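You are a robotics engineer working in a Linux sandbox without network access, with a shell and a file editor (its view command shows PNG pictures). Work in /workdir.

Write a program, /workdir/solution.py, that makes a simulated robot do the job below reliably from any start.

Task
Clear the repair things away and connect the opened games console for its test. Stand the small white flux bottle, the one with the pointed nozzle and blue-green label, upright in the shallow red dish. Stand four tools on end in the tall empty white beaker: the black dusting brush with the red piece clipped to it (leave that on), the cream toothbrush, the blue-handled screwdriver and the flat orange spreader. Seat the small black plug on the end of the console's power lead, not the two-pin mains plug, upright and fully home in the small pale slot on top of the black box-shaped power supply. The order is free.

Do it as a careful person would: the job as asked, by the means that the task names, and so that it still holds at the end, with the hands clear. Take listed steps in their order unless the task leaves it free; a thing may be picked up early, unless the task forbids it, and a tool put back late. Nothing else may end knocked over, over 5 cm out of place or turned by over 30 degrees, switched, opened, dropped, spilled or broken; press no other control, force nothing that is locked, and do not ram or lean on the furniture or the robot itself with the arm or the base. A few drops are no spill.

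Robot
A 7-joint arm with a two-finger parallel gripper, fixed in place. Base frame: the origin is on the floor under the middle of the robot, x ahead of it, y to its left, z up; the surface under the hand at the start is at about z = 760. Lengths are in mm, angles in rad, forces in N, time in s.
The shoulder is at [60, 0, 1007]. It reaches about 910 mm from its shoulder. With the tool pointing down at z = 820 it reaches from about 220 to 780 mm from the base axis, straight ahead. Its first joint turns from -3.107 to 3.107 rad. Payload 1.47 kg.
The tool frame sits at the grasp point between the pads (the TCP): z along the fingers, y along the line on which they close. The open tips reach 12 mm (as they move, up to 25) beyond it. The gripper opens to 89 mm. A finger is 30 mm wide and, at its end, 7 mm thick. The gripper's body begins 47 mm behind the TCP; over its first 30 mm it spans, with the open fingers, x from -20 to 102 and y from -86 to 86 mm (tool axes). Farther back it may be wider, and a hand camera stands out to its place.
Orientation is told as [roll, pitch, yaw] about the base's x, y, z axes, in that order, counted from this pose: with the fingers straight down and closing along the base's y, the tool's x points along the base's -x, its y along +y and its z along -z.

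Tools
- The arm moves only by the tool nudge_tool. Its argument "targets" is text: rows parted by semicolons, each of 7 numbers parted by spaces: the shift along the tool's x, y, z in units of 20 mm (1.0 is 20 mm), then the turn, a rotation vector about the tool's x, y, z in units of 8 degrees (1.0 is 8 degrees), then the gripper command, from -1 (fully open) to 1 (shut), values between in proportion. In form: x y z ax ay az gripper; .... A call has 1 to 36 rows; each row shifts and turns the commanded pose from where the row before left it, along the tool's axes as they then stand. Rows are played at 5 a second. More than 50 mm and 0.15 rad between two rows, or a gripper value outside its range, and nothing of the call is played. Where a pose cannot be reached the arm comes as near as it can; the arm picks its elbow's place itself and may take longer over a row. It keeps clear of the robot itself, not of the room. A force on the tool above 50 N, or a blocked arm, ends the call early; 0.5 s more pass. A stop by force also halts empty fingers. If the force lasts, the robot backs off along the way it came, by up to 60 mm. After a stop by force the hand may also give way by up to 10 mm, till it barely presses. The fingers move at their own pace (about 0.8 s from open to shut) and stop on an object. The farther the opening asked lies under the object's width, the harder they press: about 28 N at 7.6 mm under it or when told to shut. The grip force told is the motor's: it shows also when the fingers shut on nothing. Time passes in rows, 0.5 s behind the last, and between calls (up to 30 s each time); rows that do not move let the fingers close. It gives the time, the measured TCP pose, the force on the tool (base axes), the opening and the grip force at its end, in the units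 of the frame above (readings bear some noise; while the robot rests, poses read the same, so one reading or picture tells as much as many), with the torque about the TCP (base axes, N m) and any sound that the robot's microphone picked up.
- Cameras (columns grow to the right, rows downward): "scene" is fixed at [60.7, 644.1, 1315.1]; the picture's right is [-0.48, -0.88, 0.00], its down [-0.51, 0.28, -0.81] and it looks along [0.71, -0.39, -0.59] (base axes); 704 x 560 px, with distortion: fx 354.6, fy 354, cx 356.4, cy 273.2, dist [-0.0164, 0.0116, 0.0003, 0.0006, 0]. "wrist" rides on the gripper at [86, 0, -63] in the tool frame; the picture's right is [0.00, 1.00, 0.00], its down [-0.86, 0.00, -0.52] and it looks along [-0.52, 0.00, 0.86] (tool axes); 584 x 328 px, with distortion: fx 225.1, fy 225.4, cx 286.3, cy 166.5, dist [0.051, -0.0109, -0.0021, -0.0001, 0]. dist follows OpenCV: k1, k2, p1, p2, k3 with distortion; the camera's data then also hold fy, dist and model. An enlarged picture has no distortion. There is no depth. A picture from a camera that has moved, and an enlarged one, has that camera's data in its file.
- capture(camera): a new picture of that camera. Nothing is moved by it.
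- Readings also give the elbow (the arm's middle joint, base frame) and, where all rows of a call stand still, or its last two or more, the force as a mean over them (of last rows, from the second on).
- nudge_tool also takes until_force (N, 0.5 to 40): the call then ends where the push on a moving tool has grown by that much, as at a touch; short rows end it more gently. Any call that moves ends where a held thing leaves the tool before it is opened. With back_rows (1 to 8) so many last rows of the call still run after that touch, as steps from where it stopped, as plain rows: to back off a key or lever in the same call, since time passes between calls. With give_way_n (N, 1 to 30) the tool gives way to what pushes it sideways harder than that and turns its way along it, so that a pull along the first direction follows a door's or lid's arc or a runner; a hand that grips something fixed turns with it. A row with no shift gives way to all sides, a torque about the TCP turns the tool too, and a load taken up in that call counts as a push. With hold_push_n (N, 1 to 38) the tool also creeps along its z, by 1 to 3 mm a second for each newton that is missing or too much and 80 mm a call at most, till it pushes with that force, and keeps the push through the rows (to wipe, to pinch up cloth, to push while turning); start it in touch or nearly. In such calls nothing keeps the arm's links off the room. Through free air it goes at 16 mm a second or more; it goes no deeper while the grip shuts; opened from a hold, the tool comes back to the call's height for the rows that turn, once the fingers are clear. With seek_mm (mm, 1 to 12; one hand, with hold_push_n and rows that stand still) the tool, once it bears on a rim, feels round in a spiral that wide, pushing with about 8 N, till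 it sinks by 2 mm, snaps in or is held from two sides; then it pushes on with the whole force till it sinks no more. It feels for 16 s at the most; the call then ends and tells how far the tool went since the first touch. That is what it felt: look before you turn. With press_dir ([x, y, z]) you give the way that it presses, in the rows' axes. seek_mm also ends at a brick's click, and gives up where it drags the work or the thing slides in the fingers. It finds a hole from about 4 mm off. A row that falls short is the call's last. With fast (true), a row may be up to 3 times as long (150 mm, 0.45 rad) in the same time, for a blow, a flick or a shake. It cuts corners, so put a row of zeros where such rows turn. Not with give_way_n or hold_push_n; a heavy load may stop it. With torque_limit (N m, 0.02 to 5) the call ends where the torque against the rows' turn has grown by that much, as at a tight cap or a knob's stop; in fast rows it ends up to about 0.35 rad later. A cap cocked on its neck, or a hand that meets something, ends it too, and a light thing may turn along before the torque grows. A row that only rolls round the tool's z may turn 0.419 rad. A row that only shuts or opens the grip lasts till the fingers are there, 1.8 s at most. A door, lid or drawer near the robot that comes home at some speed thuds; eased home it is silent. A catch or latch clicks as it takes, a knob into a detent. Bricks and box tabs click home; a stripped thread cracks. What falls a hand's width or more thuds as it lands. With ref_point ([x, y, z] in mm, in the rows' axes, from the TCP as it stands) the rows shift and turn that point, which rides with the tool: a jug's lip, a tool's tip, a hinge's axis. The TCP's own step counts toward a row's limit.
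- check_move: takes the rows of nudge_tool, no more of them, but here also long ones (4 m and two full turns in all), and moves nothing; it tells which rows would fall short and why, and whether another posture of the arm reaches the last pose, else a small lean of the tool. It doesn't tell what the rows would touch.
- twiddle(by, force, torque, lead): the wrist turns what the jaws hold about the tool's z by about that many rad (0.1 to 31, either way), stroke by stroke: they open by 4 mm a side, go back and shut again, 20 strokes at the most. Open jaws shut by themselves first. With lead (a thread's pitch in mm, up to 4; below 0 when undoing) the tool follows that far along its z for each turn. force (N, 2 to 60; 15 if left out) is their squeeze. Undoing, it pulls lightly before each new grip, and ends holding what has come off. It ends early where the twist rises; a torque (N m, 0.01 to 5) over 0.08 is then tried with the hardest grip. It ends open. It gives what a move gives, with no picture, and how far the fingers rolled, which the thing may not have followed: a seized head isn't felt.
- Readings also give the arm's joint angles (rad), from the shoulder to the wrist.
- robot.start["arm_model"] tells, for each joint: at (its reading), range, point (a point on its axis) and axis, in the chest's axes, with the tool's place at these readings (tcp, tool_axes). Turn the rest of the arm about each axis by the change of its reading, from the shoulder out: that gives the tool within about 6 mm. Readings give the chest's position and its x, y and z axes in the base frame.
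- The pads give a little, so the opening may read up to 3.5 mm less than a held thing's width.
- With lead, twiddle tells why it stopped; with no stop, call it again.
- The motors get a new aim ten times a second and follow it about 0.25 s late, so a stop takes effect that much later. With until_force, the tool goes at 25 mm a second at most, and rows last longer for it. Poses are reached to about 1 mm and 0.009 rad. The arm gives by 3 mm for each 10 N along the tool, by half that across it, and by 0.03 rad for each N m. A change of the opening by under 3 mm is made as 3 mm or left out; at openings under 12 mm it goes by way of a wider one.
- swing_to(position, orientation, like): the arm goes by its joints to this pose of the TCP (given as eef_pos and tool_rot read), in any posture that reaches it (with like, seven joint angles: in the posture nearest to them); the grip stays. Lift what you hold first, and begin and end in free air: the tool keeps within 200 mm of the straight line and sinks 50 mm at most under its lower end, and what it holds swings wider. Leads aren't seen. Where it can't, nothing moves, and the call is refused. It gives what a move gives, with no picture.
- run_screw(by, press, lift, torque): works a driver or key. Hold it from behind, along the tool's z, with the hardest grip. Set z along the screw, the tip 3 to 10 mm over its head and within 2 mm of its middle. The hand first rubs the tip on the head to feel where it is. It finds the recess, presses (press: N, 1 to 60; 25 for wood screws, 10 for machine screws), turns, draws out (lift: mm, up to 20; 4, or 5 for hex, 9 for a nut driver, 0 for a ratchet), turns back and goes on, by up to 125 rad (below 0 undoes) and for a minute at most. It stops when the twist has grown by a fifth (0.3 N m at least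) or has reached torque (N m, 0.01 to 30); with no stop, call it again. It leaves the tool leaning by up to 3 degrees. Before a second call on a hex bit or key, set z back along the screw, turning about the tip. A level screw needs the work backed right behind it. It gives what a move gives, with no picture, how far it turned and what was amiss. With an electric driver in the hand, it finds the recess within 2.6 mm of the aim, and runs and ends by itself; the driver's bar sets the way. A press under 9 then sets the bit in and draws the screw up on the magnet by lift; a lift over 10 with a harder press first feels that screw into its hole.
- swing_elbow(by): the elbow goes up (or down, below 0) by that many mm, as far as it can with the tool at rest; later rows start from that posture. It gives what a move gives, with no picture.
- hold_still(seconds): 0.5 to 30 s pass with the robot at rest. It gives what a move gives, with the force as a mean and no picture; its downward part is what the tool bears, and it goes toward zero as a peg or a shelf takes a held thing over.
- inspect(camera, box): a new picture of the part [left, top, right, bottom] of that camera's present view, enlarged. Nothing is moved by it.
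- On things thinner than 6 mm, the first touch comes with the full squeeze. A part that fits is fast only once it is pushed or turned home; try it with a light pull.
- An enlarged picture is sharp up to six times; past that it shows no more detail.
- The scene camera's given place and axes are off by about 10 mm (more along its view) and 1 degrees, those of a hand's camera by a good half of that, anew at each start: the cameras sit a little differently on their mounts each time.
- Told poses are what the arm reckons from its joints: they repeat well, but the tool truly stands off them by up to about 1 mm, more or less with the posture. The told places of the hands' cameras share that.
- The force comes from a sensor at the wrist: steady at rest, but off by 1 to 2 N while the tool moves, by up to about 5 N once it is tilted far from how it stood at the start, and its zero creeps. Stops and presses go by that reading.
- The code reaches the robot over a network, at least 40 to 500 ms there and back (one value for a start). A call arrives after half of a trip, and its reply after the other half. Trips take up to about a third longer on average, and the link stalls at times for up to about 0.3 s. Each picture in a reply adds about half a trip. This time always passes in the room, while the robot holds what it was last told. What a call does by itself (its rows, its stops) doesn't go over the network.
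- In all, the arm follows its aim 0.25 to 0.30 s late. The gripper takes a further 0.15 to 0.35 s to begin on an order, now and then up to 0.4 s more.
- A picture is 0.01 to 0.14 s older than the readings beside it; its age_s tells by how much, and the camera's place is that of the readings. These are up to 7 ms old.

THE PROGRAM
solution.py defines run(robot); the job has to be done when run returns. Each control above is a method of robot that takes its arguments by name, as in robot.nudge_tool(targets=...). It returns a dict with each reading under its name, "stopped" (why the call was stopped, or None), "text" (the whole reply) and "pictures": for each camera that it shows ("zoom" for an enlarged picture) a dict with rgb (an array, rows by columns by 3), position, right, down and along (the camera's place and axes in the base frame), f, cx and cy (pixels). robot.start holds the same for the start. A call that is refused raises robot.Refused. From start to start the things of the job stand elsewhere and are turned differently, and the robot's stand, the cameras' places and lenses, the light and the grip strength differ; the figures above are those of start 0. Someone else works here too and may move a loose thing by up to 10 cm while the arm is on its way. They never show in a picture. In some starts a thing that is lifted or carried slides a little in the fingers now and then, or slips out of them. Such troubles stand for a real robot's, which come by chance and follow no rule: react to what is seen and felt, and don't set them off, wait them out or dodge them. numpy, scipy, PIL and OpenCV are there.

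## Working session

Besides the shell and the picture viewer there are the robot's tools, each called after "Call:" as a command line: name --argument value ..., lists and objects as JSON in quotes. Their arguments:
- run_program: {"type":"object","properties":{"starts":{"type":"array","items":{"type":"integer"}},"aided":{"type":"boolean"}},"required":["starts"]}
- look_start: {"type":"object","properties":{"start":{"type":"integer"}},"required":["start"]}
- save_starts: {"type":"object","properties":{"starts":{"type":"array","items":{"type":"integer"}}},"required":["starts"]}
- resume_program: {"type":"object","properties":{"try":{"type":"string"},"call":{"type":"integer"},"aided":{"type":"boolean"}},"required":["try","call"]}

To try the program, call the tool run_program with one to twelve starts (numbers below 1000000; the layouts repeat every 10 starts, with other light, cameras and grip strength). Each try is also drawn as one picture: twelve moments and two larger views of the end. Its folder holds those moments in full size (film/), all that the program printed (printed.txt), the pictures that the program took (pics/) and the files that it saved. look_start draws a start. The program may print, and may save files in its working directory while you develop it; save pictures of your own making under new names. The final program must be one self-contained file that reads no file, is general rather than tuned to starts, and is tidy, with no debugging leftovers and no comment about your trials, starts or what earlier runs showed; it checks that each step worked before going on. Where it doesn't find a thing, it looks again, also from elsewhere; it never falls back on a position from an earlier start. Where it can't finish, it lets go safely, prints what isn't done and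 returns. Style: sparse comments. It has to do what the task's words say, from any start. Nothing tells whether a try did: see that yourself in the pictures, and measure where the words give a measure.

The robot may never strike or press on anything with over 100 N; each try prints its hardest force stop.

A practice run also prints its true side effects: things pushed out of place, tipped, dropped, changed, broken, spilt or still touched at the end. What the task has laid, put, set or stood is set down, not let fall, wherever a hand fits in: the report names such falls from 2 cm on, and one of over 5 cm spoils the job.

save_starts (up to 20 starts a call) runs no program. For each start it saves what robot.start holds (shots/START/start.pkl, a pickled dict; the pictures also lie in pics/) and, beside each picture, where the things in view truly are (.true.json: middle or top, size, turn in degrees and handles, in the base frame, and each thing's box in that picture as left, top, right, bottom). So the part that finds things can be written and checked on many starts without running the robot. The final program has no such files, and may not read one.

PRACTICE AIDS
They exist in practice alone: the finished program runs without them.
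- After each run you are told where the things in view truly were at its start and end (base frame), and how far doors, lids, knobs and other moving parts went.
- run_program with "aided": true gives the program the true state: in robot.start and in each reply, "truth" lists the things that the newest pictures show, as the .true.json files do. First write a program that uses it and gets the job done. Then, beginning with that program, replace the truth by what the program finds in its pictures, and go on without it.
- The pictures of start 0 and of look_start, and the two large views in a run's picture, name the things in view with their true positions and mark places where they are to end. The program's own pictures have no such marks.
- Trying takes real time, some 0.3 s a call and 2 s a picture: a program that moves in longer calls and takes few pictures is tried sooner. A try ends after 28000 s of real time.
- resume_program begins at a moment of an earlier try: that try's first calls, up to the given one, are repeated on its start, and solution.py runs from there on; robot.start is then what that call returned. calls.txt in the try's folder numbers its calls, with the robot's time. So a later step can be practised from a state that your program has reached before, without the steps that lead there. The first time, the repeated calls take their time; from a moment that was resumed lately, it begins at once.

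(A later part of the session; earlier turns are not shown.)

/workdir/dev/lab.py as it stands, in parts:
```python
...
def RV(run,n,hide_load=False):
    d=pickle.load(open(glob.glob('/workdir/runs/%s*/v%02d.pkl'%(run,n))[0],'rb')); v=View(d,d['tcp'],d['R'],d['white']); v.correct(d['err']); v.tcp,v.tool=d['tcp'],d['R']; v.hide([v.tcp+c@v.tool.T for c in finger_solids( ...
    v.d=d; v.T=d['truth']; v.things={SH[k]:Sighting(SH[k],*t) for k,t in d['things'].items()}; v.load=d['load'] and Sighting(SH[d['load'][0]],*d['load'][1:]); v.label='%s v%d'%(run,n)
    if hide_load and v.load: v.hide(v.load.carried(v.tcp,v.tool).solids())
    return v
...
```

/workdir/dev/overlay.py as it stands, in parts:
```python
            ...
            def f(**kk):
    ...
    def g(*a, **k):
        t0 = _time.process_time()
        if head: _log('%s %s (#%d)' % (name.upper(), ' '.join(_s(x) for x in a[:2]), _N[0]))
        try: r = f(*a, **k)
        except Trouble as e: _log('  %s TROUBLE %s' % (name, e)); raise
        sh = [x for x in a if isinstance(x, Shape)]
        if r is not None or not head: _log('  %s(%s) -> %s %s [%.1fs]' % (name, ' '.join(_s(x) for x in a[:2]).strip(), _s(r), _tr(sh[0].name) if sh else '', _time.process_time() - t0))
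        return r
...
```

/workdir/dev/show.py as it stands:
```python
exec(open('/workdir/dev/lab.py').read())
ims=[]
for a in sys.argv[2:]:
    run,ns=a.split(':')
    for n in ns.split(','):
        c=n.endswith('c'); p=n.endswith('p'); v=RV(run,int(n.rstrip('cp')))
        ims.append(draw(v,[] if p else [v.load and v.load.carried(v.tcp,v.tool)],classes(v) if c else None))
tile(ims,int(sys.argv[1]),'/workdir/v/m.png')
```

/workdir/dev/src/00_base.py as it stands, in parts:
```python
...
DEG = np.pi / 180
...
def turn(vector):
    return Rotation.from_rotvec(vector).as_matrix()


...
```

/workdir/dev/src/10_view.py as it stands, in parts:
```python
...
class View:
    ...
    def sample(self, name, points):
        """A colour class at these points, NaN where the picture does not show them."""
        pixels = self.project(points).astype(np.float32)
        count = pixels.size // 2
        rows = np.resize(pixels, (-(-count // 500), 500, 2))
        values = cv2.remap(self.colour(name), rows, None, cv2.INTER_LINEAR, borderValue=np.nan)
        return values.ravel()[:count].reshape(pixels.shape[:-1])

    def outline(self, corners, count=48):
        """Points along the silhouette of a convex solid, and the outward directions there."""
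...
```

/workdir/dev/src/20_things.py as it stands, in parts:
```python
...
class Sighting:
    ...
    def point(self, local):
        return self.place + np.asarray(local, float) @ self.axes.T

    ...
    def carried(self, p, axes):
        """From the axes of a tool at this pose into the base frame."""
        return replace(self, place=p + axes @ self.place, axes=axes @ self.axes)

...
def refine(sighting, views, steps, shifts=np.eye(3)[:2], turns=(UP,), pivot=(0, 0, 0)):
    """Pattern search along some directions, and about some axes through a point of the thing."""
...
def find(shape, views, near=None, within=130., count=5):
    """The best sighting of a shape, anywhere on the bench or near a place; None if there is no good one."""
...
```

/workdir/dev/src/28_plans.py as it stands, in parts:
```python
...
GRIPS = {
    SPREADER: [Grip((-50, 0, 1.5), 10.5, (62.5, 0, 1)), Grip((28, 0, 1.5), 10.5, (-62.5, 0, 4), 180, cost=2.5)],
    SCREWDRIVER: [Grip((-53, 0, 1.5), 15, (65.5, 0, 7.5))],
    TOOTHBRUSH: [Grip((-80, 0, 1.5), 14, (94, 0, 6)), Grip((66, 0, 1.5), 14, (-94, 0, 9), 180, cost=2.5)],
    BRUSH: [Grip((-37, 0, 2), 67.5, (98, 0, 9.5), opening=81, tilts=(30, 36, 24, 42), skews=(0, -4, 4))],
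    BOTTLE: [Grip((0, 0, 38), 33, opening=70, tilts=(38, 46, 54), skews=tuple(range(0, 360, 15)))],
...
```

```bash
cd /workdir && sed -n '118,193p;253,307p' runs/018_start45/log.txt | cut -c1-210 | sed 's/  */ /g'
```

```text
 look v16
 HAND v16 screwdriver true-est (thing axes) [11.2 -0.1 -5.4] tilt true 86 est 84
 rim_centre(v16 [328.6 -84.1 890. ]) -> [331.6 -82.1 890. ] [0.0s]
 #77 t121 nudge!3.5 [335.9 -78.8 907.6] F[-0.1 -0.4 -0.6] gap 16.1
 #78 t123 nudge!2.5 [334.7 -79.3 899.4] F[-0.3 0.1 0.7] gap 16.1 STOP stopped in row 7: the force on the tool changed by as much a
 #79 t124 nudge [335.3 -80. 900.9] F[-0.2 -0.3 -0.3] gap 16.1
 insert(opt [331.8 -81.7 894.7] z[ 0.32 0.67 -0.68] cost 0.7 goal [16. 23.4 75.5] drop 7 side 90 c0.2 q[-0.9 -0.6 -0. 2.5 0.7 1.6 1.3]) -> True [0.0s]
 #80 t125 nudge [335.3 -80. 900.9] F[-0.1 -0.1 -0.2] gap 29.6
 #81 t127 nudge [ 320.5 -109.1 940.9] F[ 0. 0. -0.1] gap 29.6
 #82 t128 nudge [ 320.2 -109.5 981.2] F[-0.1 -0.4 -0.3] gap 29.6
 #83 t130 nudge [ 320.3 -109.6 981. ] F[-0.1 -0.2 -0.6] gap 88.9
 #84 t131 swing [ 331.2 -73.1 1008.5] F[ 0.1 0. -0.2] gap 88.9
 #85 t132 swing [ 341.5 -36.1 1036.7] F[-0.1 0.1 0.1] gap 88.9
 look v17
 find(beaker [v17]) -> beaker@[328.5 -81.9 760. ] yaw 0 pitch -0 sc 0.71 TRUE [329.0, -84.0, 825.0] yaw 106.0 tilt 0 z [760.0, 890.0] [0.0s]
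 rim_centre(v17 [328.5 -81.9 890. ]) -> [330.2 -82.2 890. ] [0.0s]
 check_beaker() -> [spreader, screwdriver] [0.2s]
 IN paste spreader r 27 dir 114 yaw -52.0 tilt 79 z [764.0, 889.0]
 IN torx screwdriver r 29 dir 56 yaw -147.0 tilt 86 z [763.0, 896.0]
STAND_TOOL brush (#86)
PICK brush (#86)
 #87 t134 nudge [ 341.6 -36.3 1036.7] F[ 0. 0.1 -0.2] gap 80.9
 #88 t136 swing [530.9 120.5 966.7] F[ 0.2 0.3 -0.3] gap 80.9
 #89 t138 swing [721.5 277.2 898.7] F[0.2 0. 0. ] gap 80.9
 chose opt [750.3 283.1 786.1] z[ 0.49 0.11 -0.87] cost 0.3 grip(-37, 0, 2) (30, 4, 0) q[ 0.4 0.6 0. 1.6 -0.2 0.4 0.4] of 15 no. 0
 look v18
 find(brush [v18]) -> brush@[783.9 285.1 760. ] yaw 10 pitch -0 sc 0.60 TRUE [818.0, 291.0, 769.0] yaw -81.0 tilt 0 z [760.0, 779.0] [0.1s]
 #92 t139 nudge [734.5 275.1 847.8] F[ 0.4 -0.1 0.5] gap 80.9
 #93 t142 nudge!3.5 [745.9 279.6 799.1] F[0.1 0. 0.1] gap 80.9
 #94 t144 nudge!2.5 [751.4 278.9 786.8] F[ 0. 0. -0.2] gap 80.9
 #95 t146 nudge [751.5 279.1 787. ] F[ 0. -0.1 1.8] gap 68.1
 look v19
 find(brush [v19]) -> brush@[783.7 283.9 760. ] yaw 10 pitch -0 sc 0.53 TRUE [819.0, 291.0, 770.0] yaw -80.0 tilt 1 z [759.0, 781.0] [0.1s]
 close_on(opt [750.7 279.6 786.1] z[ 0.49 0.12 -0.87] cost 0.0 grip(-37, 0, 2) (30, 4, 0) qNone) -> True [0.1s]
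 #97 t147 nudge [722. 271.9 898. ] F[ 0. 0.1 -0.5] gap 68.1
BRING beaker (#97)
 #98 t149 swing [549.8 151.8 972.6] F[ 0.4 -0.2 -0.4] gap 67.6
 #99 t151 swing [ 378.1 30.8 1047.5] F[ 0.2 0.1 -0.5] gap 67.6
 chose opt [ 378.6 31.1 1046.9] z[ 0.21 -0.37 -0.91] cost 1.6 q[ 0.4 -0.6 -0. 2.4 -0.5 1.3 1.6] of 121 no. 0
 look v20
 HAND v20 brush true-est (thing axes) [ 2.7 2.5 -4. ] tilt true 7 est 5
 load brush@[ 392.1 3.9 1017.7] yaw -61 pitch 5 sc 0.65 moved [-0.1 -0.1 -0. ] turned 3.3 TRUE [410.0, -27.0, 1020.0] yaw -151.0 tilt 7 z [1003.0, 1038.0]
 find(beaker [v20]) -> beaker@[327.9 -82.4 760. ] yaw 0 pitch -0 sc 0.75 TRUE [329.0, -84.0, 825.0] yaw 106.0 tilt 0 z [760.0, 890.0] [0.0s]
 rim_centre(v20 [327.9 -82.4 890. ]) -> [328.9 -81.9 890. ] [0.0s]
 #101 t152 swing [ 354.3 -26. 1050.9] F[-0.1 0. -0.5] gap 67.6
 #102 t154 swing [ 330.3 -83.8 1052.7] F[-0.2 -0.3 -0.6] gap 67.6
 chose opt [333.7 -96.4 914.8] z[-0.2 0.79 -0.58] cost 2.7 goal [ -2.2 8.3 119.6] drop 19 side 465 c1.7 q[-0.7 -0.1 -0. 2. 0.5 2. 0.6] of 309 no. 0
 bring(beaker) -> opt [333.7 -96.4 914.8] z[-0.2 0.79 -0.58] cost 2.7 goal [ -2.2 8.3 119.6] drop 19 side 465 c1.7 q[-0.7 -0.1 -0. 2. 0.5 2. 0.6] TRUE [329.0, -84.0, 825.0] yaw 106.0 tilt 0 z [760.0
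 #104 t156 nudge!3.5 [ 331.3 -85.4 1029.2] F[ 0.1 -0.4 0.9] gap 67.6 STOP stopped in row 7: the force on the tool changed by as much a
 insert(opt [333.7 -96.4 914.8] z[-0.2 0.79 -0.58] cost 2.7 goal [ -2.2 8.3 119.6] drop 19 side 465 c1.7 q[-0.7 -0.1 -0. 2. 0.5 2. 0.6]) -> False [0.0s]
 #105 t157 nudge [ 330. -83.8 1053.2] F[ 0. 0. -0.3] gap 67.6
BRING beaker (#105)
 #106 t158 swing [ 330.2 -83.6 1103.6] F[ 0.2 -0.4 -0.8] gap 67.6
 #107 t160 swing [ 353.9 -26.4 1104. ] F[ 0.1 0. -0.5] gap 67.6
 #108 t161 swing [ 377.1 31.1 1103.7] F[-0.4 0. -0.7] gap 67.6
 #109 t162 swing [ 377.4 31.2 1047.6] F[ 0. 0.1 -0.2] gap 67.6
 chose opt [ 377.3 31.4 1046.9] z[ 0.21 -0.37 -0.91] cost 1.5 q[ 0.4 -0.6 -0. 2.4 -0.5 1.3 1.6] of 119 no. 0
 look v21
 HAND v21 brush true-est (thing axes) [ 2.3 0.8 -3.8] tilt true 7 est 5
 load brush@[ 391.2 4.3 1017.6] yaw -61 pitch 5 sc 0.64 moved [0. 0. 0.] turned 0.0 TRUE [409.0, -26.0, 1020.0] yaw -151.0 tilt 7 z [1002.0, 1038.0]
 find(beaker [v21]) -> beaker@[328.1 -81.6 760. ] yaw 0 pitch -0 sc 0.77 TRUE [329.0, -84.0, 825.0] yaw 106.0 tilt 0 z [760.0, 890.0] [0.0s]
 rim_centre(v21 [328.1 -81.6 890. ]) -> [329.1 -81.6 890. ] [0.0s]
 #111 t164 swing [ 353.9 -26.4 1049.6] F[ 0.2 -0.3 -0.6] gap 67.6
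 #112 t165 swing [ 329.9 -83.5 1053.5] F[-0.1 -0.3 -0.6] gap 67.6
 chose opt [330. -96.8 914.8] z[ 0.01 0.81 -0.58] cost 2.7 goal [ 0. 8.5 119.6] drop 19 side 450 c1.7 q[-0.8 -0.2 -0. 2.2 0.6 1.9 0.7] of 309 no. 0
 bring(beaker) -> opt [330. -96.8 914.8] z[ 0.01 0.81 -0.58] cost 2.7 goal [ 0. 8.5 119.6] drop 19 side 450 c1.7 q[-0.8 -0.2 -0. 2.2 0.6 1.9 0.7] TRUE [329.0, -84.0, 825.0] yaw 106.0 tilt 0 z [760.0
 #114 t169 nudge!3.5 [329.3 -90.3 978.7] F[-0.1 0.1 -0.2] gap 67.6
 look v22
 HAND v22 brush true-est (thing axes) [ 2.7 0.6 -3.2] tilt true 86 est 85
 rim_centre(v22 [329.1 -81.6 890. ]) -> [333.1 -77.6 890. ] [0.0s]
 #116 t172 nudge!3.5 [334.6 -91.2 931.9] F[ 0.1 -0.4 1.3] gap 67.6 STOP stopped in row 11: the force on the tool changed by as much 
 #117 t173 nudge [334. -91.8 933.1] F[-0.1 -0.1 -0.5] gap 67.6
 insert(opt [330. -96.8 914.8] z[ 0.01 0.81 -0.58] cost 2.7 goal [ 0. 8.5 119.6] drop 19 side 450 c1.7 q[-0.8 -0.2 -0. 2.2 0.6 1.9 0.7]) -> False [0.0s]
 #118 t176 nudge [ 330.2 -83.8 1053.6] F[ 0. -0.1 -0.4] gap 67.6
 stand_tool TROUBLE the brush does not go down into the beaker
FREE_HAND (#118)
BRING beaker (#164)
 #165 t246 swing [ 377.5 30.5 1046.7] F[-0.1 0. -0.2] gap 67.6
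 chose opt [ 377.4 30.5 1046.9] z[ 0.21 -0.37 -0.91] cost 1.5 q[ 0.4 -0.6 -0. 2.4 -0.5 1.3 1.6] of 121 no. 0
 look v32
 HAND v32 brush true-est (thing axes) [ 3.3 -0.9 0.6] tilt true 5 est 5
 load brush@[ 392.9 3.5 1016.9] yaw -58 pitch 5 sc 0.61 moved [-0. -0.9 -0. ] turned 1.4 TRUE [413.0, -27.0, 1024.0] yaw -149.0 tilt 5 z [1008.0, 1039.0]
 find(beaker [v32]) -> beaker@[327.7 -82.1 760. ] yaw 0 pitch -0 sc 0.71 TRUE [329.0, -84.0, 825.0] yaw 106.0 tilt 0 z [760.0, 890.0] [0.0s]
 rim_centre(v32 [327.7 -82.1 890. ]) -> [329.2 -81.6 890. ] [0.0s]
 #167 t248 swing [ 354.2 -26.8 1054.2] F[ 0.2 0. -0.5] gap 67.6
 #168 t250 swing [ 330.4 -83.5 1054.3] F[ 0.1 0.1 -0.6] gap 67.1
 chose opt [334.1 -96.1 915.4] z[-0.22 0.79 -0.58] cost 2.9 goal [ -2.2 8.3 119.6] drop 19 side 465 c1.7 q[-0.7 -0.1 -0. 2. 0.5 2. 0.6] of 308 no. 0
 bring(beaker) -> opt [334.1 -96.1 915.4] z[-0.22 0.79 -0.58] cost 2.9 goal [ -2.2 8.3 119.6] drop 19 side 465 c1.7 q[-0.7 -0.1 -0. 2. 0.5 2. 0.6] TRUE [329.0, -84.0, 825.0] yaw 106.0 tilt 0 z [760.0
 #170 t253 nudge!3.5 [332.8 -89.2 979.5] F[-0.1 -0.3 -0.4] gap 67.1
 look v33
 HAND v33 brush true-est (thing axes) [10.2 -0.7 -0.6] tilt true 84 est 85
 rim_centre(v33 [329.2 -81.6 890. ]) -> [330.2 -79.1 890. ] [0.0s]
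 #172 t256 nudge!3.5 [334.8 -90.6 945.4] F[-0.2 -0.3 1.2] gap 67.1 STOP stopped in row 9: the force on the tool changed by as much a
 #173 t256 nudge [334.5 -90.8 946.2] F[ 0. -0.2 -0.4] gap 67.1
 insert(opt [334.1 -96.1 915.4] z[-0.22 0.79 -0.58] cost 2.9 goal [ -2.2 8.3 119.6] drop 19 side 465 c1.7 q[-0.7 -0.1 -0. 2. 0.5 2. 0.6]) -> False [0.0s]
 #174 t259 nudge [ 330.5 -83.4 1054.8] F[-0.2 -0.3 -0.4] gap 67.1
BRING beaker (#174)
 #175 t260 swing [ 330.5 -83.8 1104.7] F[ 0.1 -0.3 -1. ] gap 67.1
 #176 t262 swing [ 354.2 -25.7 1105. ] F[-0.1 0.1 -0.5] gap 67.1
 #177 t263 swing [ 377.6 32.2 1104.3] F[ 0.1 -0.1 -0.7] gap 67.1
 #178 t264 swing [ 377.9 31.3 1047.7] F[ 0. 0.3 -0.4] gap 67.1
 chose opt [ 377.6 31.7 1046.9] z[ 0.21 -0.37 -0.91] cost 1.5 q[ 0.4 -0.6 -0. 2.4 -0.5 1.3 1.6] of 119 no. 0
 look v34
 HAND v34 brush true-est (thing axes) [10. -1.2 -1. ] tilt true 4 est 5
 load brush@[ 393.4 4.3 1018. ] yaw -58 pitch 5 sc 0.61 moved [0. 0. 0.] turned 0.0 TRUE [415.0, -33.0, 1023.0] yaw -150.0 tilt 4 z [1008.0, 1038.0]
 find(beaker [v34]) -> beaker@[329.3 -82.9 760. ] yaw 0 pitch -0 sc 0.68 TRUE [329.0, -84.0, 825.0] yaw 106.0 tilt 0 z [760.0, 890.0] [0.0s]
 rim_centre(v34 [329.3 -82.9 890. ]) -> [329. -82.2 890. ] [0.0s]
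 #180 t266 swing [ 354.5 -26.4 1051. ] F[ 0.3 0.1 -0.7] gap 67.1
 #181 t268 swing [ 330.6 -84.8 1053.7] F[ 0.3 -0.2 -0.5] gap 67.1
 chose opt [329.9 -97.5 915.4] z[-0.01 0.82 -0.58] cost 2.9 goal [ 0. 8.5 119.6] drop 19 side 450 c1.7 q[-0.8 -0.2 -0. 2.2 0.6 1.9 0.7] of 312 no. 0
 bring(beaker) -> opt [329.9 -97.5 915.4] z[-0.01 0.82 -0.58] cost 2.9 goal [ 0. 8.5 119.6] drop 19 side 450 c1.7 q[-0.8 -0.2 -0. 2.2 0.6 1.9 0.7] TRUE [329.0, -84.0, 825.0] yaw 106.0 tilt 0 z [760.0
 #183 t271 nudge!3.5 [329.3 -90.6 979.7] F[-0.3 0.4 -0.3] gap 67.1
 look v35
 HAND v35 brush true-est (thing axes) [13.4 -1.5 -0.4] tilt true 83 est 85
 rim_centre(v35 [329. -82.2 890. ]) -> [331. -80.2 890. ] [0.0s]
 #185 t274 nudge!3.5 [331.8 -93.4 928.7] F[ 0. 0. -0.4] gap 67.1
 #186 t276 nudge!2.5 [332.1 -95.8 916.1] F[ 0. 0.2 -0.5] gap 67.1
 insert(opt [329.9 -97.5 915.4] z[-0.01 0.82 -0.58] cost 2.9 goal [ 0. 8.5 119.6] drop 19 side 450 c1.7 q[-0.8 -0.2 -0. 2.2 0.6 1.9 0.7]) -> True [0.0s]
 #187 t278 nudge [332.1 -95.8 916.1] F[ 0.1 0.1 -0.1] gap 81.1
 #188 t279 nudge [ 332.9 -132.8 952.2] F[-0.3 0.3 -0.2] gap 81.1
 #189 t280 nudge [ 332.7 -133.2 991.8] F[0.1 0. 0. ] gap 81.1
 #190 t282 nudge [ 332.7 -133.2 991.7] F[ 0. -0.3 0. ] gap 88.9
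 #191 t283 swing [ 330.9 -83.2 1014.6] F[0.5 0.3 0. ] gap 88.9
 #192 t285 swing [ 328.7 -33.1 1036.3] F[-0.1 0.2 0. ] gap 88.9
 look v36
 find(beaker [v36]) -> beaker@[330.2 -81.5 760. ] yaw 0 pitch -0 sc 0.64 TRUE [329.0, -84.0, 825.0] yaw 106.0 tilt 0 z [760.0, 890.0] [0.0s]
 rim_centre(v36 [330.2 -81.5 890. ]) -> [329. -81.4 890. ] [0.0s]
 check_beaker() -> [spreader, brush, screwdriver] [0.2s]
 IN paste spreader r 27 dir 114 yaw -52.0 tilt 79 z [764.0, 889.0]
 IN torx screwdriver r 30 dir 57 yaw -139.0 tilt 85 z [763.0, 896.0]
 IN dusting brush r 2 dir 180 yaw 180.0 tilt 79 z [763.0, 896.0]
```

```bash
cd /workdir && python3 dev/show.py 2 018_start45:19,20,21,22,23,24
```

```text
(no output)
```

View /workdir/v/m.png

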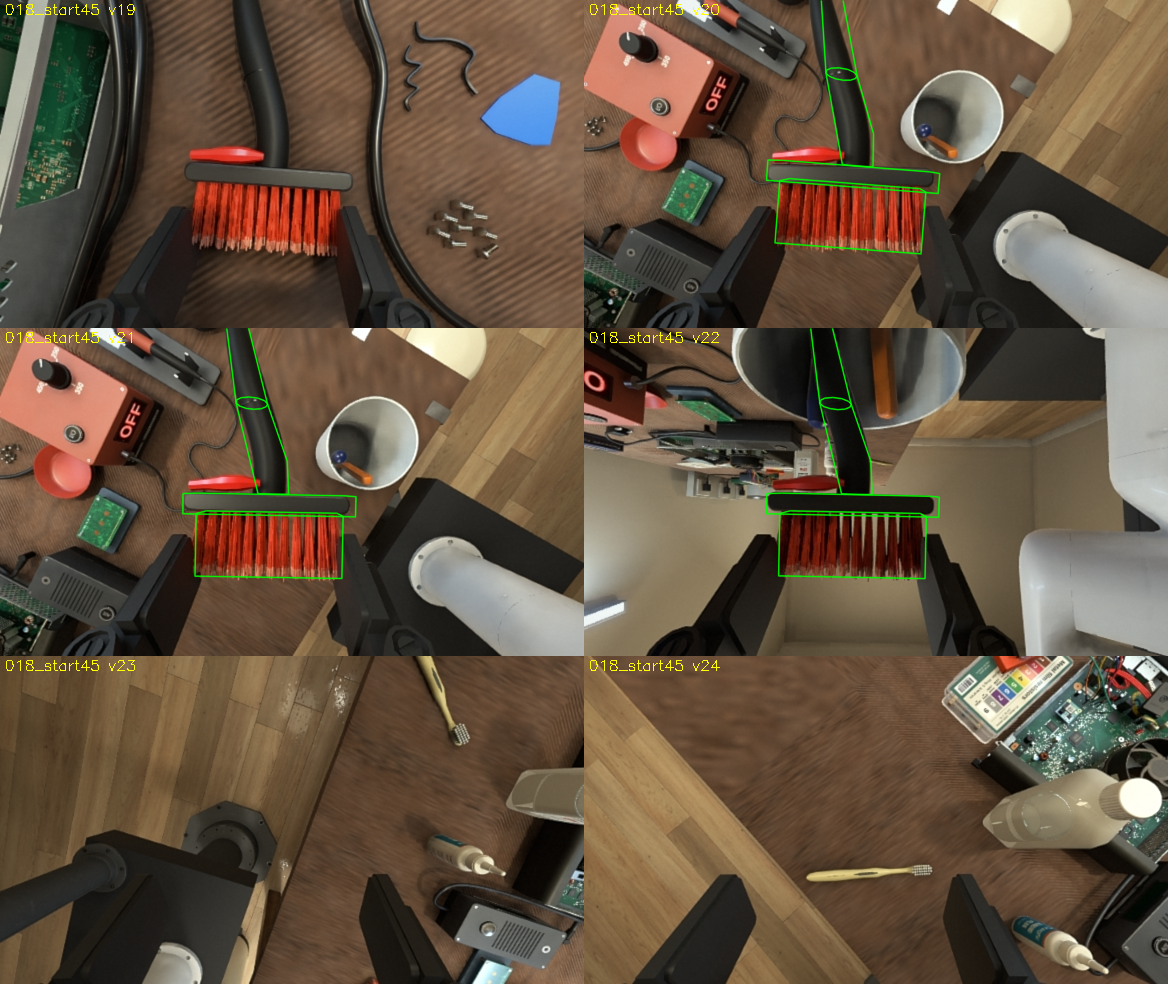

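```bash
cd /workdir && cat > dev/t13.py <<'EOF'
import re,glob,numpy as np
np.set_printoptions(precision=1,suppress=True,linewidth=170)
for d in sorted(glob.glob('runs/01[78]_*')):
    L=open(d+'/log.txt').read().split('\n'); tr=None; out=[]
    for i,l in enumerate(L):
        m=re.search(r'find\(beaker .*TRUE \[(.*?)\]',l)
        if m: tr=np.array([float(x) for x in m[1].split(',')])[:2]
        m=re.search(r'rim_centre\(v\d+ \[(.*?)\]\) -> \[(.*?)\]',l)
        if m:
            kind='top' if 'find(beaker' in L[i-1] else 'ins'
            e=np.array(m[2].split(),float)[:2]-tr
            out.append('%s(%.0f,%.0f)'%(kind[0],*e))
    print(d[-7:],' '.join(out))
EOF
python3 dev/t13.py; grep -h "IN " runs/018_start4[0-9]/log.txt | awk '{$1=$1};1' | grep -E "torx|paste" | uniq | head -0
```

```text
start32 t(1,1) i(1,2) t(1,1) t(1,1) i(-1,1) t(0,1) t(0,1) i(0,2) t(2,1) t(2,2) t(1,1) i(2,-1) t(0,1) i(-1,2) t(-1,1) t(1,1) i(1,-2) t(-0,2)
start35 t(0,0) i(0,3) t(1,1) t(0,0) i(0,1) t(1,1) t(1,1) i(0,1) t(0,1) t(0,0) i(1,-2) t(1,-0)
start38 t(-0,-1) i(-0,0) t(-0,-0) t(0,-0) i(0,-1) t(0,-1) t(-0,-1) i(0,-1) t(0,-1)
start40 t(1,-0) i(0,-0) t(1,-1) t(1,-0) i(0,-1) t(0,-1) t(1,-1) i(2,-0) t(1,-0)
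start41 t(0,-1) i(-1,-1) t(0,-1) t(-0,-1) i(-0,-1) t(-1,-1) t(0,-2) i(1,-1) t(0,-1)
start42 t(1,0) i(1,-1) t(1,-0) t(2,0) i(2,-0) t(1,0) t(2,0) i(1,-0) t(1,0) t(2,-0) i(0,-1) t(1,0)
start43 t(0,1) i(0,2) t(0,1) t(1,1) i(-1,-0) t(0,0) t(0,1) i(-1,1) t(-1,1) t(1,0) i(-1,0) t(-1,1)
start44 t(1,0) i(2,-1) t(2,1) t(3,0) i(1,-0) t(2,1) t(2,1) i(1,-0) t(1,1) t(1,1) i(2,1) t(1,1)
start45 t(-0,0) i(2,7) t(0,2) t(-0,-0) i(3,2) t(1,2) t(-0,2) t(0,2) i(4,6) t(0,2) i(1,5) t(0,2) i(2,4) t(0,3) t(-0,-1) i(0,-3) t(-1,0)
start46 t(-1,-1) i(-2,0) t(-0,0) t(-1,-0) i(0,1) t(-1,0) t(-0,1) i(-1,3) t(-1,0) t(-1,-1) i(-1,-2) t(-1,-0)
start47 t(0,0) i(1,0) t(1,0) t(1,1) i(1,1) t(1,0) t(1,2) i(0,0) t(0,0) t(0,-0) i(0,1) t(1,1)
start48 t(0,-1) i(0,-0) t(-1,0) t(-0,-0) i(-0,1) t(-0,0) t(-1,-0) i(-1,2) t(-1,-0) i(0,2) t(-1,1) t(-0,-1) i(-0,-2)
start49 t(-1,-1) i(2,-2) t(-0,-1) t(-0,0) i(-0,-0) t(-0,-1) t(-0,-0) i(-1,-1) t(-1,-0) t(-0,-1) i(-1,-1) t(-1,-0)
```

```bash
cd /workdir && sed -n '/^STAND_TOOL  brush/,/^SEAT_PLUG/p' runs/018_start48/log.txt | grep -v swing | cut -c1-200 | sed 's/  */ /g' | sed -n '14,60p'; echo; sed -n '/^STAND_TOOL  toothbrush/,$p' runs/018_start48/log.txt | grep -v swing| cut -c1-200 | sed 's/  */ /g' | sed -n '14,45p'
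```

```text
 #95 t170 nudge [721. 225.4 898.1] F[ 0. -0.3 -0.5] gap 67.3
BRING beaker (#95)
 chose opt [ 315. 118.2 1046.9] z[ 0.3 -0.3 -0.91] cost 1.6 q[ 0.8 -0.8 -0. 2.5 -0.4 1.4 1.7] of 106 no. 0
 look v20
 HAND v20 brush true-est (thing axes) [ 1.1 1.1 -2.2] tilt true 5 est 5
 load brush@[ 335.6 95.9 1016.8] yaw -44 pitch 5 sc 0.64 moved [-0. -0.4 0. ] turned 0.4 TRUE [361.0, 73.0, 1021.0] yaw -134.0 tilt 5 z [1005.0, 1036.0]
 find(beaker [v20]) -> beaker@[297.3 -5.2 760. ] yaw 0 pitch -0 sc 0.73 TRUE [298.0, -4.0, 825.0] yaw -169.0 tilt 0 z [760.0, 890.0] [0.0s]
 rim_centre(v20 [297.3 -5.2 890. ]) -> [297.3 -4.2 890. ] [0.0s]
 chose opt [308.9 -13.9 915.6] z[-0.58 0.57 -0.58] cost 2.5 goal [ -6. 6. 119.6] drop 19 side 495 c1.7 q[-0.4 -0.1 -0. 2.1 0.4 2.1 0.4] of 293 no. 0
 bring(beaker) -> opt [308.9 -13.9 915.6] z[-0.58 0.57 -0.58] cost 2.5 goal [ -6. 6. 119.6] drop 19 side 495 c1.7 q[-0.4 -0.1 -0. 2.1 0.4 2.1 0.4] TRUE [298.0, -4.0, 825.0] yaw -169.0 tilt 
 #102 t183 nudge!3.5 [305. -9.5 979.7] F[-0.1 -0.4 -0.2] gap 67.3
 look v21
 HAND v21 brush true-est (thing axes) [ 1. 1. -2.7] tilt true 84 est 85
 rim_centre(v21 [297.3 -4.2 890. ]) -> [296.8 -2.2 890. ] [0.0s]
 #104 t187 nudge!3.5 [306.4 -10.6 935.3] F[-0.2 -0.2 -0.6] gap 67.3 STOP stopped in row 11: the force on the tool changed by as much 
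 #105 t188 nudge [306.8 -10.8 937.3] F[-0.1 -0.2 -0.7] gap 67.3
 insert(opt [308.9 -13.9 915.6] z[-0.58 0.57 -0.58] cost 2.5 goal [ -6. 6. 119.6] drop 19 side 495 c1.7 q[-0.4 -0.1 -0. 2.1 0.4 2.1 0.4]) -> False [0.0s]
 #106 t191 nudge [ 298.8 -4.3 1054.2] F[ 0.3 -0.3 -0.3] gap 67.3
BRING beaker (#106)
 chose opt [ 314.8 117.7 1046.9] z[ 0.3 -0.3 -0.91] cost 1.6 q[ 0.8 -0.8 -0. 2.5 -0.4 1.4 1.7] of 106 no. 0
 look v22
 HAND v22 brush true-est (thing axes) [ 1.2 1. -3. ] tilt true 6 est 5
 load brush@[ 335.8 95.1 1024.7] yaw -44 pitch 5 sc 0.63 moved [-0. 0.1 0. ] turned 0.1 TRUE [361.0, 72.0, 1028.0] yaw -134.0 tilt 6 z [1012.0, 1044.0]
 find(beaker [v22]) -> beaker@[297.3 -5.2 760. ] yaw 0 pitch -0 sc 0.71 TRUE [298.0, -4.0, 825.0] yaw -169.0 tilt 0 z [760.0, 890.0] [0.0s]
 rim_centre(v22 [297.3 -5.2 890. ]) -> [297.3 -4.2 890. ] [0.0s]
 chose opt [306. -16.6 915.6] z[-0.41 0.7 -0.58] cost 2.5 goal [ -4.3 7.4 119.6] drop 19 side 480 c1.7 q[-0.5 -0.2 -0. 2.2 0.5 2. 0.6] of 295 no. 0
 bring(beaker) -> opt [306. -16.6 915.6] z[-0.41 0.7 -0.58] cost 2.5 goal [ -4.3 7.4 119.6] drop 19 side 480 c1.7 q[-0.5 -0.2 -0. 2.2 0.5 2. 0.6] TRUE [298.0, -4.0, 825.0] yaw -169.0 tilt 
 #113 t203 nudge!3.5 [303.6 -11.4 979.6] F[ 0. -0.5 -0.7] gap 67.3
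 look v23
 HAND v23 brush true-est (thing axes) [ 7.9 0. -2.6] tilt true 83 est 84
 rim_centre(v23 [297.3 -4.2 890. ]) -> [298.3 -2.2 890. ] [0.0s]
 #115 t207 nudge!3.5 [305.8 -13.5 929.5] F[ 0. -0.4 -0.2] gap 67.3
 #116 t209 nudge!2.5 [307.4 -14.5 915.5] F[ 0.1 -0.6 -0.3] gap 67.3
 insert(opt [306. -16.6 915.6] z[-0.41 0.7 -0.58] cost 2.5 goal [ -4.3 7.4 119.6] drop 19 side 480 c1.7 q[-0.5 -0.2 -0. 2.2 0.5 2. 0.6]) -> True [0.0s]
 #117 t211 nudge [307.3 -14.5 915.5] F[ 0.2 -0.6 0. ] gap 81.3
 #118 t213 nudge [326.8 -46. 952.3] F[-0.1 -0.3 -0.5] gap 81.3
 #119 t214 nudge [325.9 -45.8 992.7] F[ 0.1 -0.2 -0.5] gap 81.3
 #120 t216 nudge [326.1 -45.8 992.5] F[ 0.1 -0.2 -0.5] gap 88.9
 look v24
 find(beaker [v24]) -> beaker@[298.5 -3.2 760. ] yaw 0 pitch -0 sc 0.61 TRUE [298.0, -4.0, 825.0] yaw -169.0 tilt 0 z [760.0, 890.0] [0.0s]
 rim_centre(v24 [298.5 -3.2 890. ]) -> [297.1 -3.4 890. ] [0.0s]
 check_beaker() -> [spreader, toothbrush, brush, screwdriver] [0.2s]
 IN paste spreader r 25 dir 140 yaw -35.0 tilt 77 z [764.0, 888.0]
 IN torx screwdriver r 28 dir 92 yaw -103.0 tilt 82 z [763.0, 895.0]
 IN dusting brush r 1 dir 180 yaw -148.0 tilt 79 z [762.0, 896.0]
SEAT_PLUG plug (#123)

 #186 t328 nudge [331.4 296.7 892.2] F[ 0. -0.7 -0.1] gap 9.9
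BRING beaker (#186)
 chose opt [ 221. -100.3 1046.9] z[-0.11 0.41 -0.91] cost 1.6 q[-0.8 -0.7 -0. 2.4 0.2 1.8 -2.7] of 110 no. 0
 look v34
 HAND v34 toothbrush true-est (thing axes) [ 0. 0.3 -3.2] tilt true 22 est 20
 load toothbrush@[202.6 -31.4 988.7] yaw 105 pitch 20 sc 0.58 moved [-0. 1. 0.] turned 0.7 TRUE [203.0, -30.0, 992.0] yaw 105.0 tilt 22 z [949.0, 1035.0]
 find(beaker [v34]) -> beaker@[298.1 -4.2 760. ] yaw 0 pitch -0 sc 0.64 TRUE [298.0, -4.0, 825.0] yaw -169.0 tilt 0 z [760.0, 890.0] [0.0s]
 rim_centre(v34 [298.1 -4.2 890. ]) -> [297.6 -4.7 890. ] [0.0s]
 chose opt [314.3 -9.5 946. ] z[-0.03 -0.65 -0.76] cost 0.1 goal [ 12.4 -27.6 97.1] drop 0 side 0 c0.0 q[ 0.5 -0.6 0. 2.3 -0.6 1.8 -1.1] of 267 no. 0
 bring(beaker) -> opt [314.3 -9.5 946. ] z[-0.03 -0.65 -0.76] cost 0.1 goal [ 12.4 -27.6 97.1] drop 0 side 0 c0.0 q[ 0.5 -0.6 0. 2.3 -0.6 1.8 -1.1] TRUE [298.0, -4.0, 825.0] yaw -169.0 tilt 0 z
 #197 t347 nudge!3.5 [ 317.3 -15.1 1009.5] F[ 0.1 -0.6 0.2] gap 9.9
 look v35
 HAND v35 toothbrush true-est (thing axes) [-0.2 -0.7 -2.9] tilt true 87 est 85
 rim_centre(v35 [297.6 -4.7 890. ]) -> [297.6 -6.2 890. ] [0.0s]
 #199 t350 nudge!3.5 [315.4 -11.7 957.1] F[ 0.4 -0.4 -0.2] gap 9.9
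 #200 t353 nudge!2.5 [314.1 -11.2 947. ] F[ 0. -0.6 0.8] gap 9.9 STOP stopped in row 8: the force on the tool changed by as much a
 #201 t354 nudge [314.2 -11.2 949.1] F[-0.1 -0.5 0. ] gap 9.9
 insert(opt [314.3 -9.5 946. ] z[-0.03 -0.65 -0.76] cost 0.1 goal [ 12.4 -27.6 97.1] drop 0 side 0 c0.0 q[ 0.5 -0.6 0. 2.3 -0.6 1.8 -1.1]) -> True [0.0s]
 #202 t356 nudge [314. -11.4 949. ] F[ 0.3 -0.5 0.5] gap 23.9
 #203 t358 nudge [315.2 17.9 993.1] F[ 0. -0.8 0.5] gap 23.9
 #204 t359 nudge [ 315.1 17.3 1033.2] F[ 0.5 -0.6 0. ] gap 23.9
 #205 t361 nudge [ 315.1 17.3 1032.9] F[ 0.5 -0.6 0.1] gap 88.9
 look v36
 find(beaker [v36]) -> None TRUE [298.0, -4.0, 825.0] yaw -169.0 tilt 0 z [760.0, 890.0] [0.0s]
 look v37
 find(beaker [v37]) -> None TRUE [298.0, -4.0, 825.0] yaw -169.0 tilt 0 z [760.0, 890.0] [0.0s]
 check_beaker TROUBLE the beaker is not where it was
 stand_tool TROUBLE the beaker is not where it was
FREE_HAND (#210)
SURVEY (#210)
 #211 t368 nudge [ 297.5 -53.3 1066.6] F[ 0.1 -0.6 -0.3] gap 88.9
 look v38
```

```bash
cd /workdir && python3 dev/show.py 2 018_start48:21,24p,36p,36c,37p,37c
```

```text
(no output)
```

View /workdir/v/m.png

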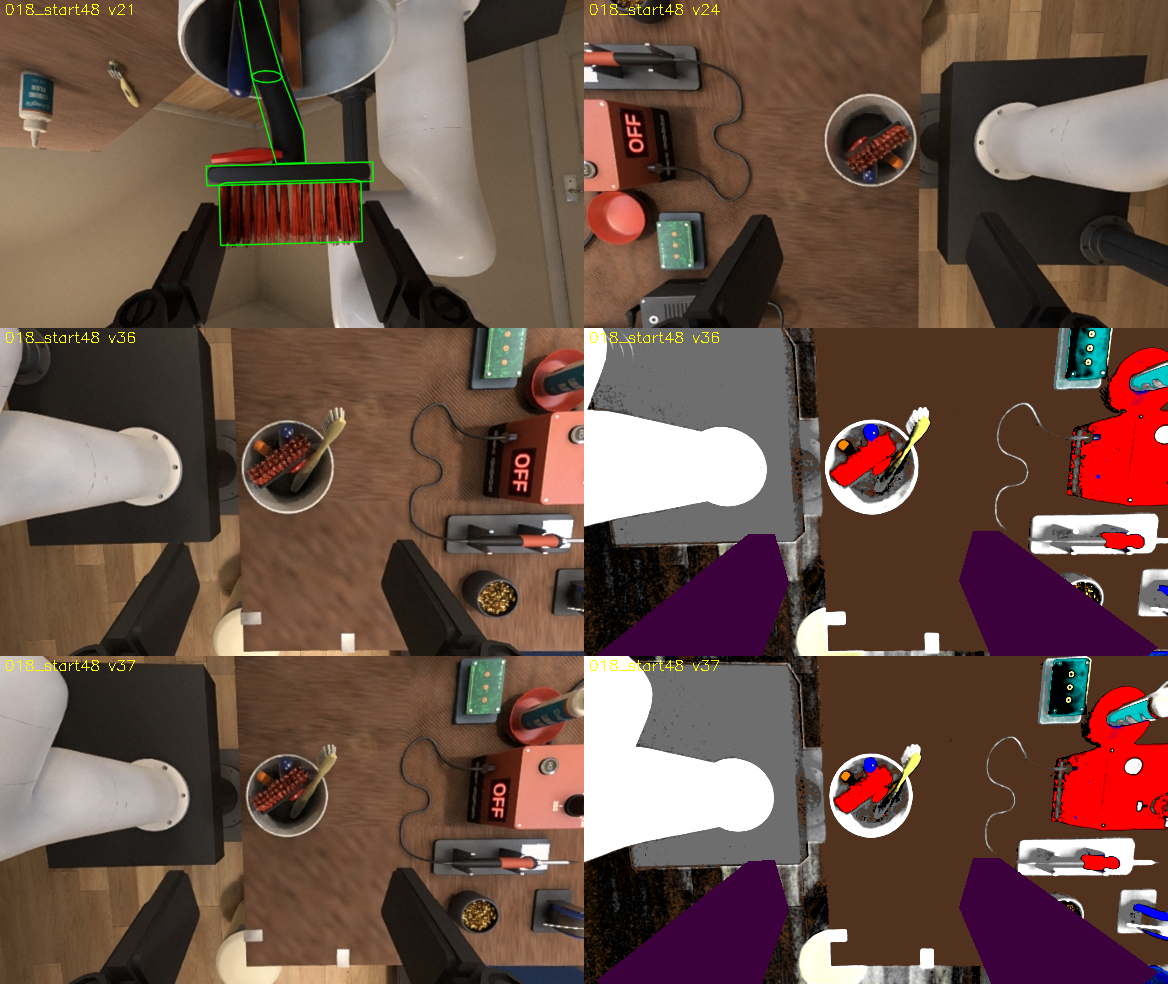

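```bash
cd /workdir && cat > dev/t14.py <<'EOF'
exec(open('/workdir/dev/lab.py').read())
import re
NAMES={'spreader':'paste spreader','screwdriver':'torx screwdriver','toothbrush':'toothbrush','brush':'dusting brush','flux bottle':'flux bottle'}
def held_views(pat='018_*'):
    out=[]
    for d in sorted(glob.glob('/workdir/runs/'+pat)):
        for l in open(d+'/log.txt'):
            m=re.search(r'HAND v(\d+) (spreader|screwdriver|toothbrush|brush) ',l)
            if m: out.append((os.path.basename(d),int(m[1]),m[2]))
    return out
def dev(c,t):
    corners=np.vstack([x[2] for x in c.shape.parts]); mid=(corners.min(0)+corners.max(0))/2
    return np.append((np.array(t['centre'])-c.point(mid))@c.axes, t['tilt']-np.arccos(np.clip(c.axes[2,2],-1,1))/DEG)
if __name__=='__main__':
    H=held_views()
    for name in NAMES:
        rows=[]
        for run,n,k in H:
            if k==name:
                v=RV(run,n); c=v.load.carried(v.tcp,v.tool); rows.append((run[-2:],n,dev(c,v.T[NAMES[k]]),np.arccos(c.axes[2,2])/DEG))
        if rows:
            D=np.array([r[2] for r in rows]); print(name,len(rows),'median',np.median(D,0))
            print('   ',' | '.join('%s:%d %.0f %.0f %.0f(%.0f)'%(r[0],r[1],r[2][0],r[2][2],r[2][3],r[3]) for r in rows if np.abs(r[2]-np.median(D,0))[[0,2,3]].max()>3))
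EOF
python3 dev/t14.py
```

```text
spreader 16 median [ 0.28 -0.06  0.82 -0.6 ]
    44:11 -3 1 -0(84) | 46:10 3 -0 -0(13) | 46:11 4 1 -0(84)
screwdriver 20 median [ 2.89 -0.09 -0.9   0.98]
    42:26 2 -0 42(20) | 45:15 11 -6 7(13) | 45:16 11 -5 2(84) | 47:28 1 -5 43(20) | 47:29 2 -5 5(85) | 49:47 3 -3 4(20)
toothbrush 20 median [-0.49  0.38  0.34 -0.04]
    47:45 -0 -4 3(20) | 47:46 1 -4 2(87) | 48:34 0 -3 2(20) | 48:35 -0 -3 2(85) | 49:71 -2 -6 3(20) | 49:72 -3 -11 7(90)
brush 27 median [ 1.13  0.82 -0.44 -0.51]
    41:50 1 -7 5(84) | 45:20 3 -4 2(5) | 45:21 2 -4 2(5) | 45:33 10 -1 -1(85) | 45:34 10 -1 -1(5) | 45:35 13 -0 -2(85) | 47:34 -2 -0 -1(85) | 48:23 8 -3 -1(84)
```

```bash
cd /workdir && cat > dev/t15.py <<'EOF'
exec(open('/workdir/dev/t14.py').read().split("if __name__")[0])
def agreement2(sighting, views, moves, pivot, margin, ends=0., count=48):
    turns = turn(moves[:, 3:]).transpose(0, 2, 1)
    total = np.zeros(len(moves))
    for colour, weight, corners in sighting.shape.parts:
        depth = np.sort(np.ptp(corners, axis=0))[:2].max() / 2 * .7
        steps = []
        for view in views:
            points, outward = view.outline(sighting.point(corners),count)
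            pixel = np.linalg.norm(points[0] - view.place) / view.focal[0]
            near = max(margin, pixel)
            offsets = np.array([-min(3 * near, depth), -min(near, depth / 1.5), 1.3 * near, 3 * near])
            probes = (points + offsets[:, None, None] * outward - pivot).reshape(-1, 3)
            values = view.sample(colour, probes @ turns + (pivot + moves[:, :3])[:, None]).reshape(len(moves), 4, -1)
            w=1+ends*(outward@sighting.axes[:,0])**2
            s=(values[:, :2].sum(1) - values[:, 2:].sum(1)) / 2
        total += weight * np.nansum(s*w, 1) / np.maximum((np.isfinite(s)*w).sum(1), .7*w.sum())
    return total / sum(part[1] for part in sighting.shape.parts)
def fit(c,v,pivot,ends,prior=.002):
    c=refine(c,[v],(3,1.5,.7),c.axes.T[1:2],c.axes.T[2:],pivot)
    G=np.array(list(product(np.arange(-6,20,1.),np.arange(-5,15,1.))))
    moves=np.column_stack([G[:,:1]*c.axes[:,0],G[:,1:]*DEG*c.axes[:,1]])
    centre=c.point(pivot); sc=agreement2(c,[v],moves,centre,1.,ends,96)
    b=(sc-prior*np.abs(G).sum(1)).argmax(); R=turn(moves[b,3:])
    return Sighting(c.shape,centre+moves[b,:3]+R@(c.place-centre),R@c.axes,sc[b]),G[b],sc[np.abs(G).sum(1).argmin()]
if __name__=='__main__':
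  H=held_views()
  for name in list(NAMES)[:4]:
    V=[(run[-2:],n,RV(run,n)) for run,n,k in H if k==name]
    for ends in (0,4,12):
        rows=[]
        for run,n,v in V:
            c=v.load.carried(v.tcp,v.tool); t=v.T[NAMES[name]]; g=min(GRIPS[c.shape],key=lambda g:np.linalg.norm(c.point(g.point)-v.tcp))
            f,G,s0=fit(c,v,g.point,ends); rows.append((run,n,dev(c,t),dev(f,t),G,f.score,s0))
        A=np.array([r[2] for r in rows]); B=np.array([r[3] for r in rows])
        print(name,ends,'rms before',np.sqrt((A**2).mean(0))[[0,2]],'after',np.sqrt((B**2).mean(0))[[0,2]],'mean',B.mean(0)[[0,2]],'max',np.abs(B).max(0)[[0,2]], 'fit mean',np.median([r[4] for r in rows],0))
        if ends==4: print('   ',' | '.join('%s:%d (%.0f %.0f)>(%.0f %.0f) %.2f/%.2f'%(r[0],r[1],r[2][0],r[2][2],r[3][0],r[3][2],r[5],r[6]) for r in rows if max(np.abs(r[2][[0,2]]).max(),np.abs(r[3][[0,2]]).max())>4.5))
EOF
python3 dev/t15.py
```

```text
spreader 0 rms before [2.03 1.1 ] after [2.38 2.93] mean [-0.    1.49] max [6.33 9.43] fit mean [0. 0.]
spreader 4 rms before [2.03 1.1 ] after [3.03 2.93] mean [0.9  0.98] max [8.51 9.77] fit mean [-1.5  0. ]
    49:20 (1 1)>(-9 10) 0.63/0.45
spreader 12 rms before [2.03 1.1 ] after [8.03 3.  ] mean [-2.45  0.65] max [17.76 10.27] fit mean [-1. -2.]
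screwdriver 0 rms before [4.5 2.8] after [1.89 4.37] mean [1.58 3.9 ] max [3.25 8.64] fit mean [1.  6.5]
screwdriver 4 rms before [4.5 2.8] after [2.05 4.19] mean [1.78 3.64] max [3.64 8.64] fit mean [1. 6.]
    40:50 (2 -0)>(1 5) 0.56/0.50 | 44:15 (3 -1)>(-0 9) 0.87/0.75 | 44:16 (3 -1)>(1 6) 0.54/0.47 | 45:15 (11 -6)>(2 4) 0.67/0.29 | 45:16 (11 -5)>(3 6) 0.57/0.30 | 46:15 (4 -0)>(1 5) 0.86/0.74 | 47:28 (1 -5)>(2 1) 0.86/0.69 | 47:29 (2 -5)>(2 2) 0.58/0.47 | 48:15 (5 -2)>(1 4) 0.88/0.69 | 48:16 (6 -3)>(3 5) 0.58/0.43
screwdriver 12 rms before [4.5 2.8] after [2.06 3.96] mean [1.81 3.45] max [3.64 7.72] fit mean [1. 6.]
toothbrush 0 rms before [1.18 3.3 ] after [2.3  5.41] mean [-1.19  0.78] max [ 5.25 15.9 ] fit mean [0.  0.5]
toothbrush 4 rms before [1.18 3.3 ] after [1.66 5.07] mean [-0.3   0.52] max [ 3.76 14.57] fit mean [0. 0.]
    42:44 (-1 -1)>(1 -6) 0.20/0.15 | 44:32 (-0 0)>(-1 7) 0.58/0.54 | 44:33 (0 0)>(-1 5) 0.22/0.21 | 45:46 (-1 0)>(-0 5) 0.51/0.48 | 45:47 (-0 1)>(-4 15) 0.30/0.27 | 49:71 (-2 -6)>(-3 -1) 0.59/0.55 | 49:72 (-3 -11)>(-1 -11) 0.09/0.07
toothbrush 12 rms before [1.18 3.3 ] after [2.61 5.62] mean [0.05 0.55] max [ 7.02 16.8 ] fit mean [-1.   0.5]
brush 0 rms before [4.33 2.16] after [1.52 5.62] mean [1.25 4.21] max [ 3.3  11.59] fit mean [0. 5.]
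brush 4 rms before [4.33 2.16] after [1.5  5.94] mean [1.26 4.58] max [ 3.3 12.2] fit mean [-1.  4.]
    41:50 (1 -7)>(0 1) 0.43/0.36 | 42:31 (-1 0)>(-0 8) 0.67/0.53 | 42:32 (-1 -1)>(0 12) 0.43/0.29 | 44:20 (-1 -0)>(0 7) 0.68/0.53 | 44:21 (-1 -1)>(0 8) 0.56/0.36 | 45:32 (3 1)>(3 7) 0.70/0.66 | 45:33 (10 -1)>(2 7) 0.45/0.06 | 45:34 (10 -1)>(3 3) 0.63/0.04 | 45:35 (13 -0)>(1 3) 0.43/0.03 | 46:20 (2 0)>(2 7) 0.69/0.67 | 46:21 (1 1)>(1 6) 0.53/0.50 | 47:33 (-0 0)>(1 8) 0.66/0.45 | 48:21 (1 -3)>(1 5) 0.56/0.52 | 48:23 (8 -3)>(2 2) 0.27/0.10 | 49:52 (2 1)>(2 12) 0.65/0.51 | 49:53 (1 1)>(2 11) 0.56/0.38
brush 12 rms before [4.33 2.16] after [1.48 6.31] mean [1.18 5.03] max [ 3.3 14. ] fit mean [-1.  5.]
```

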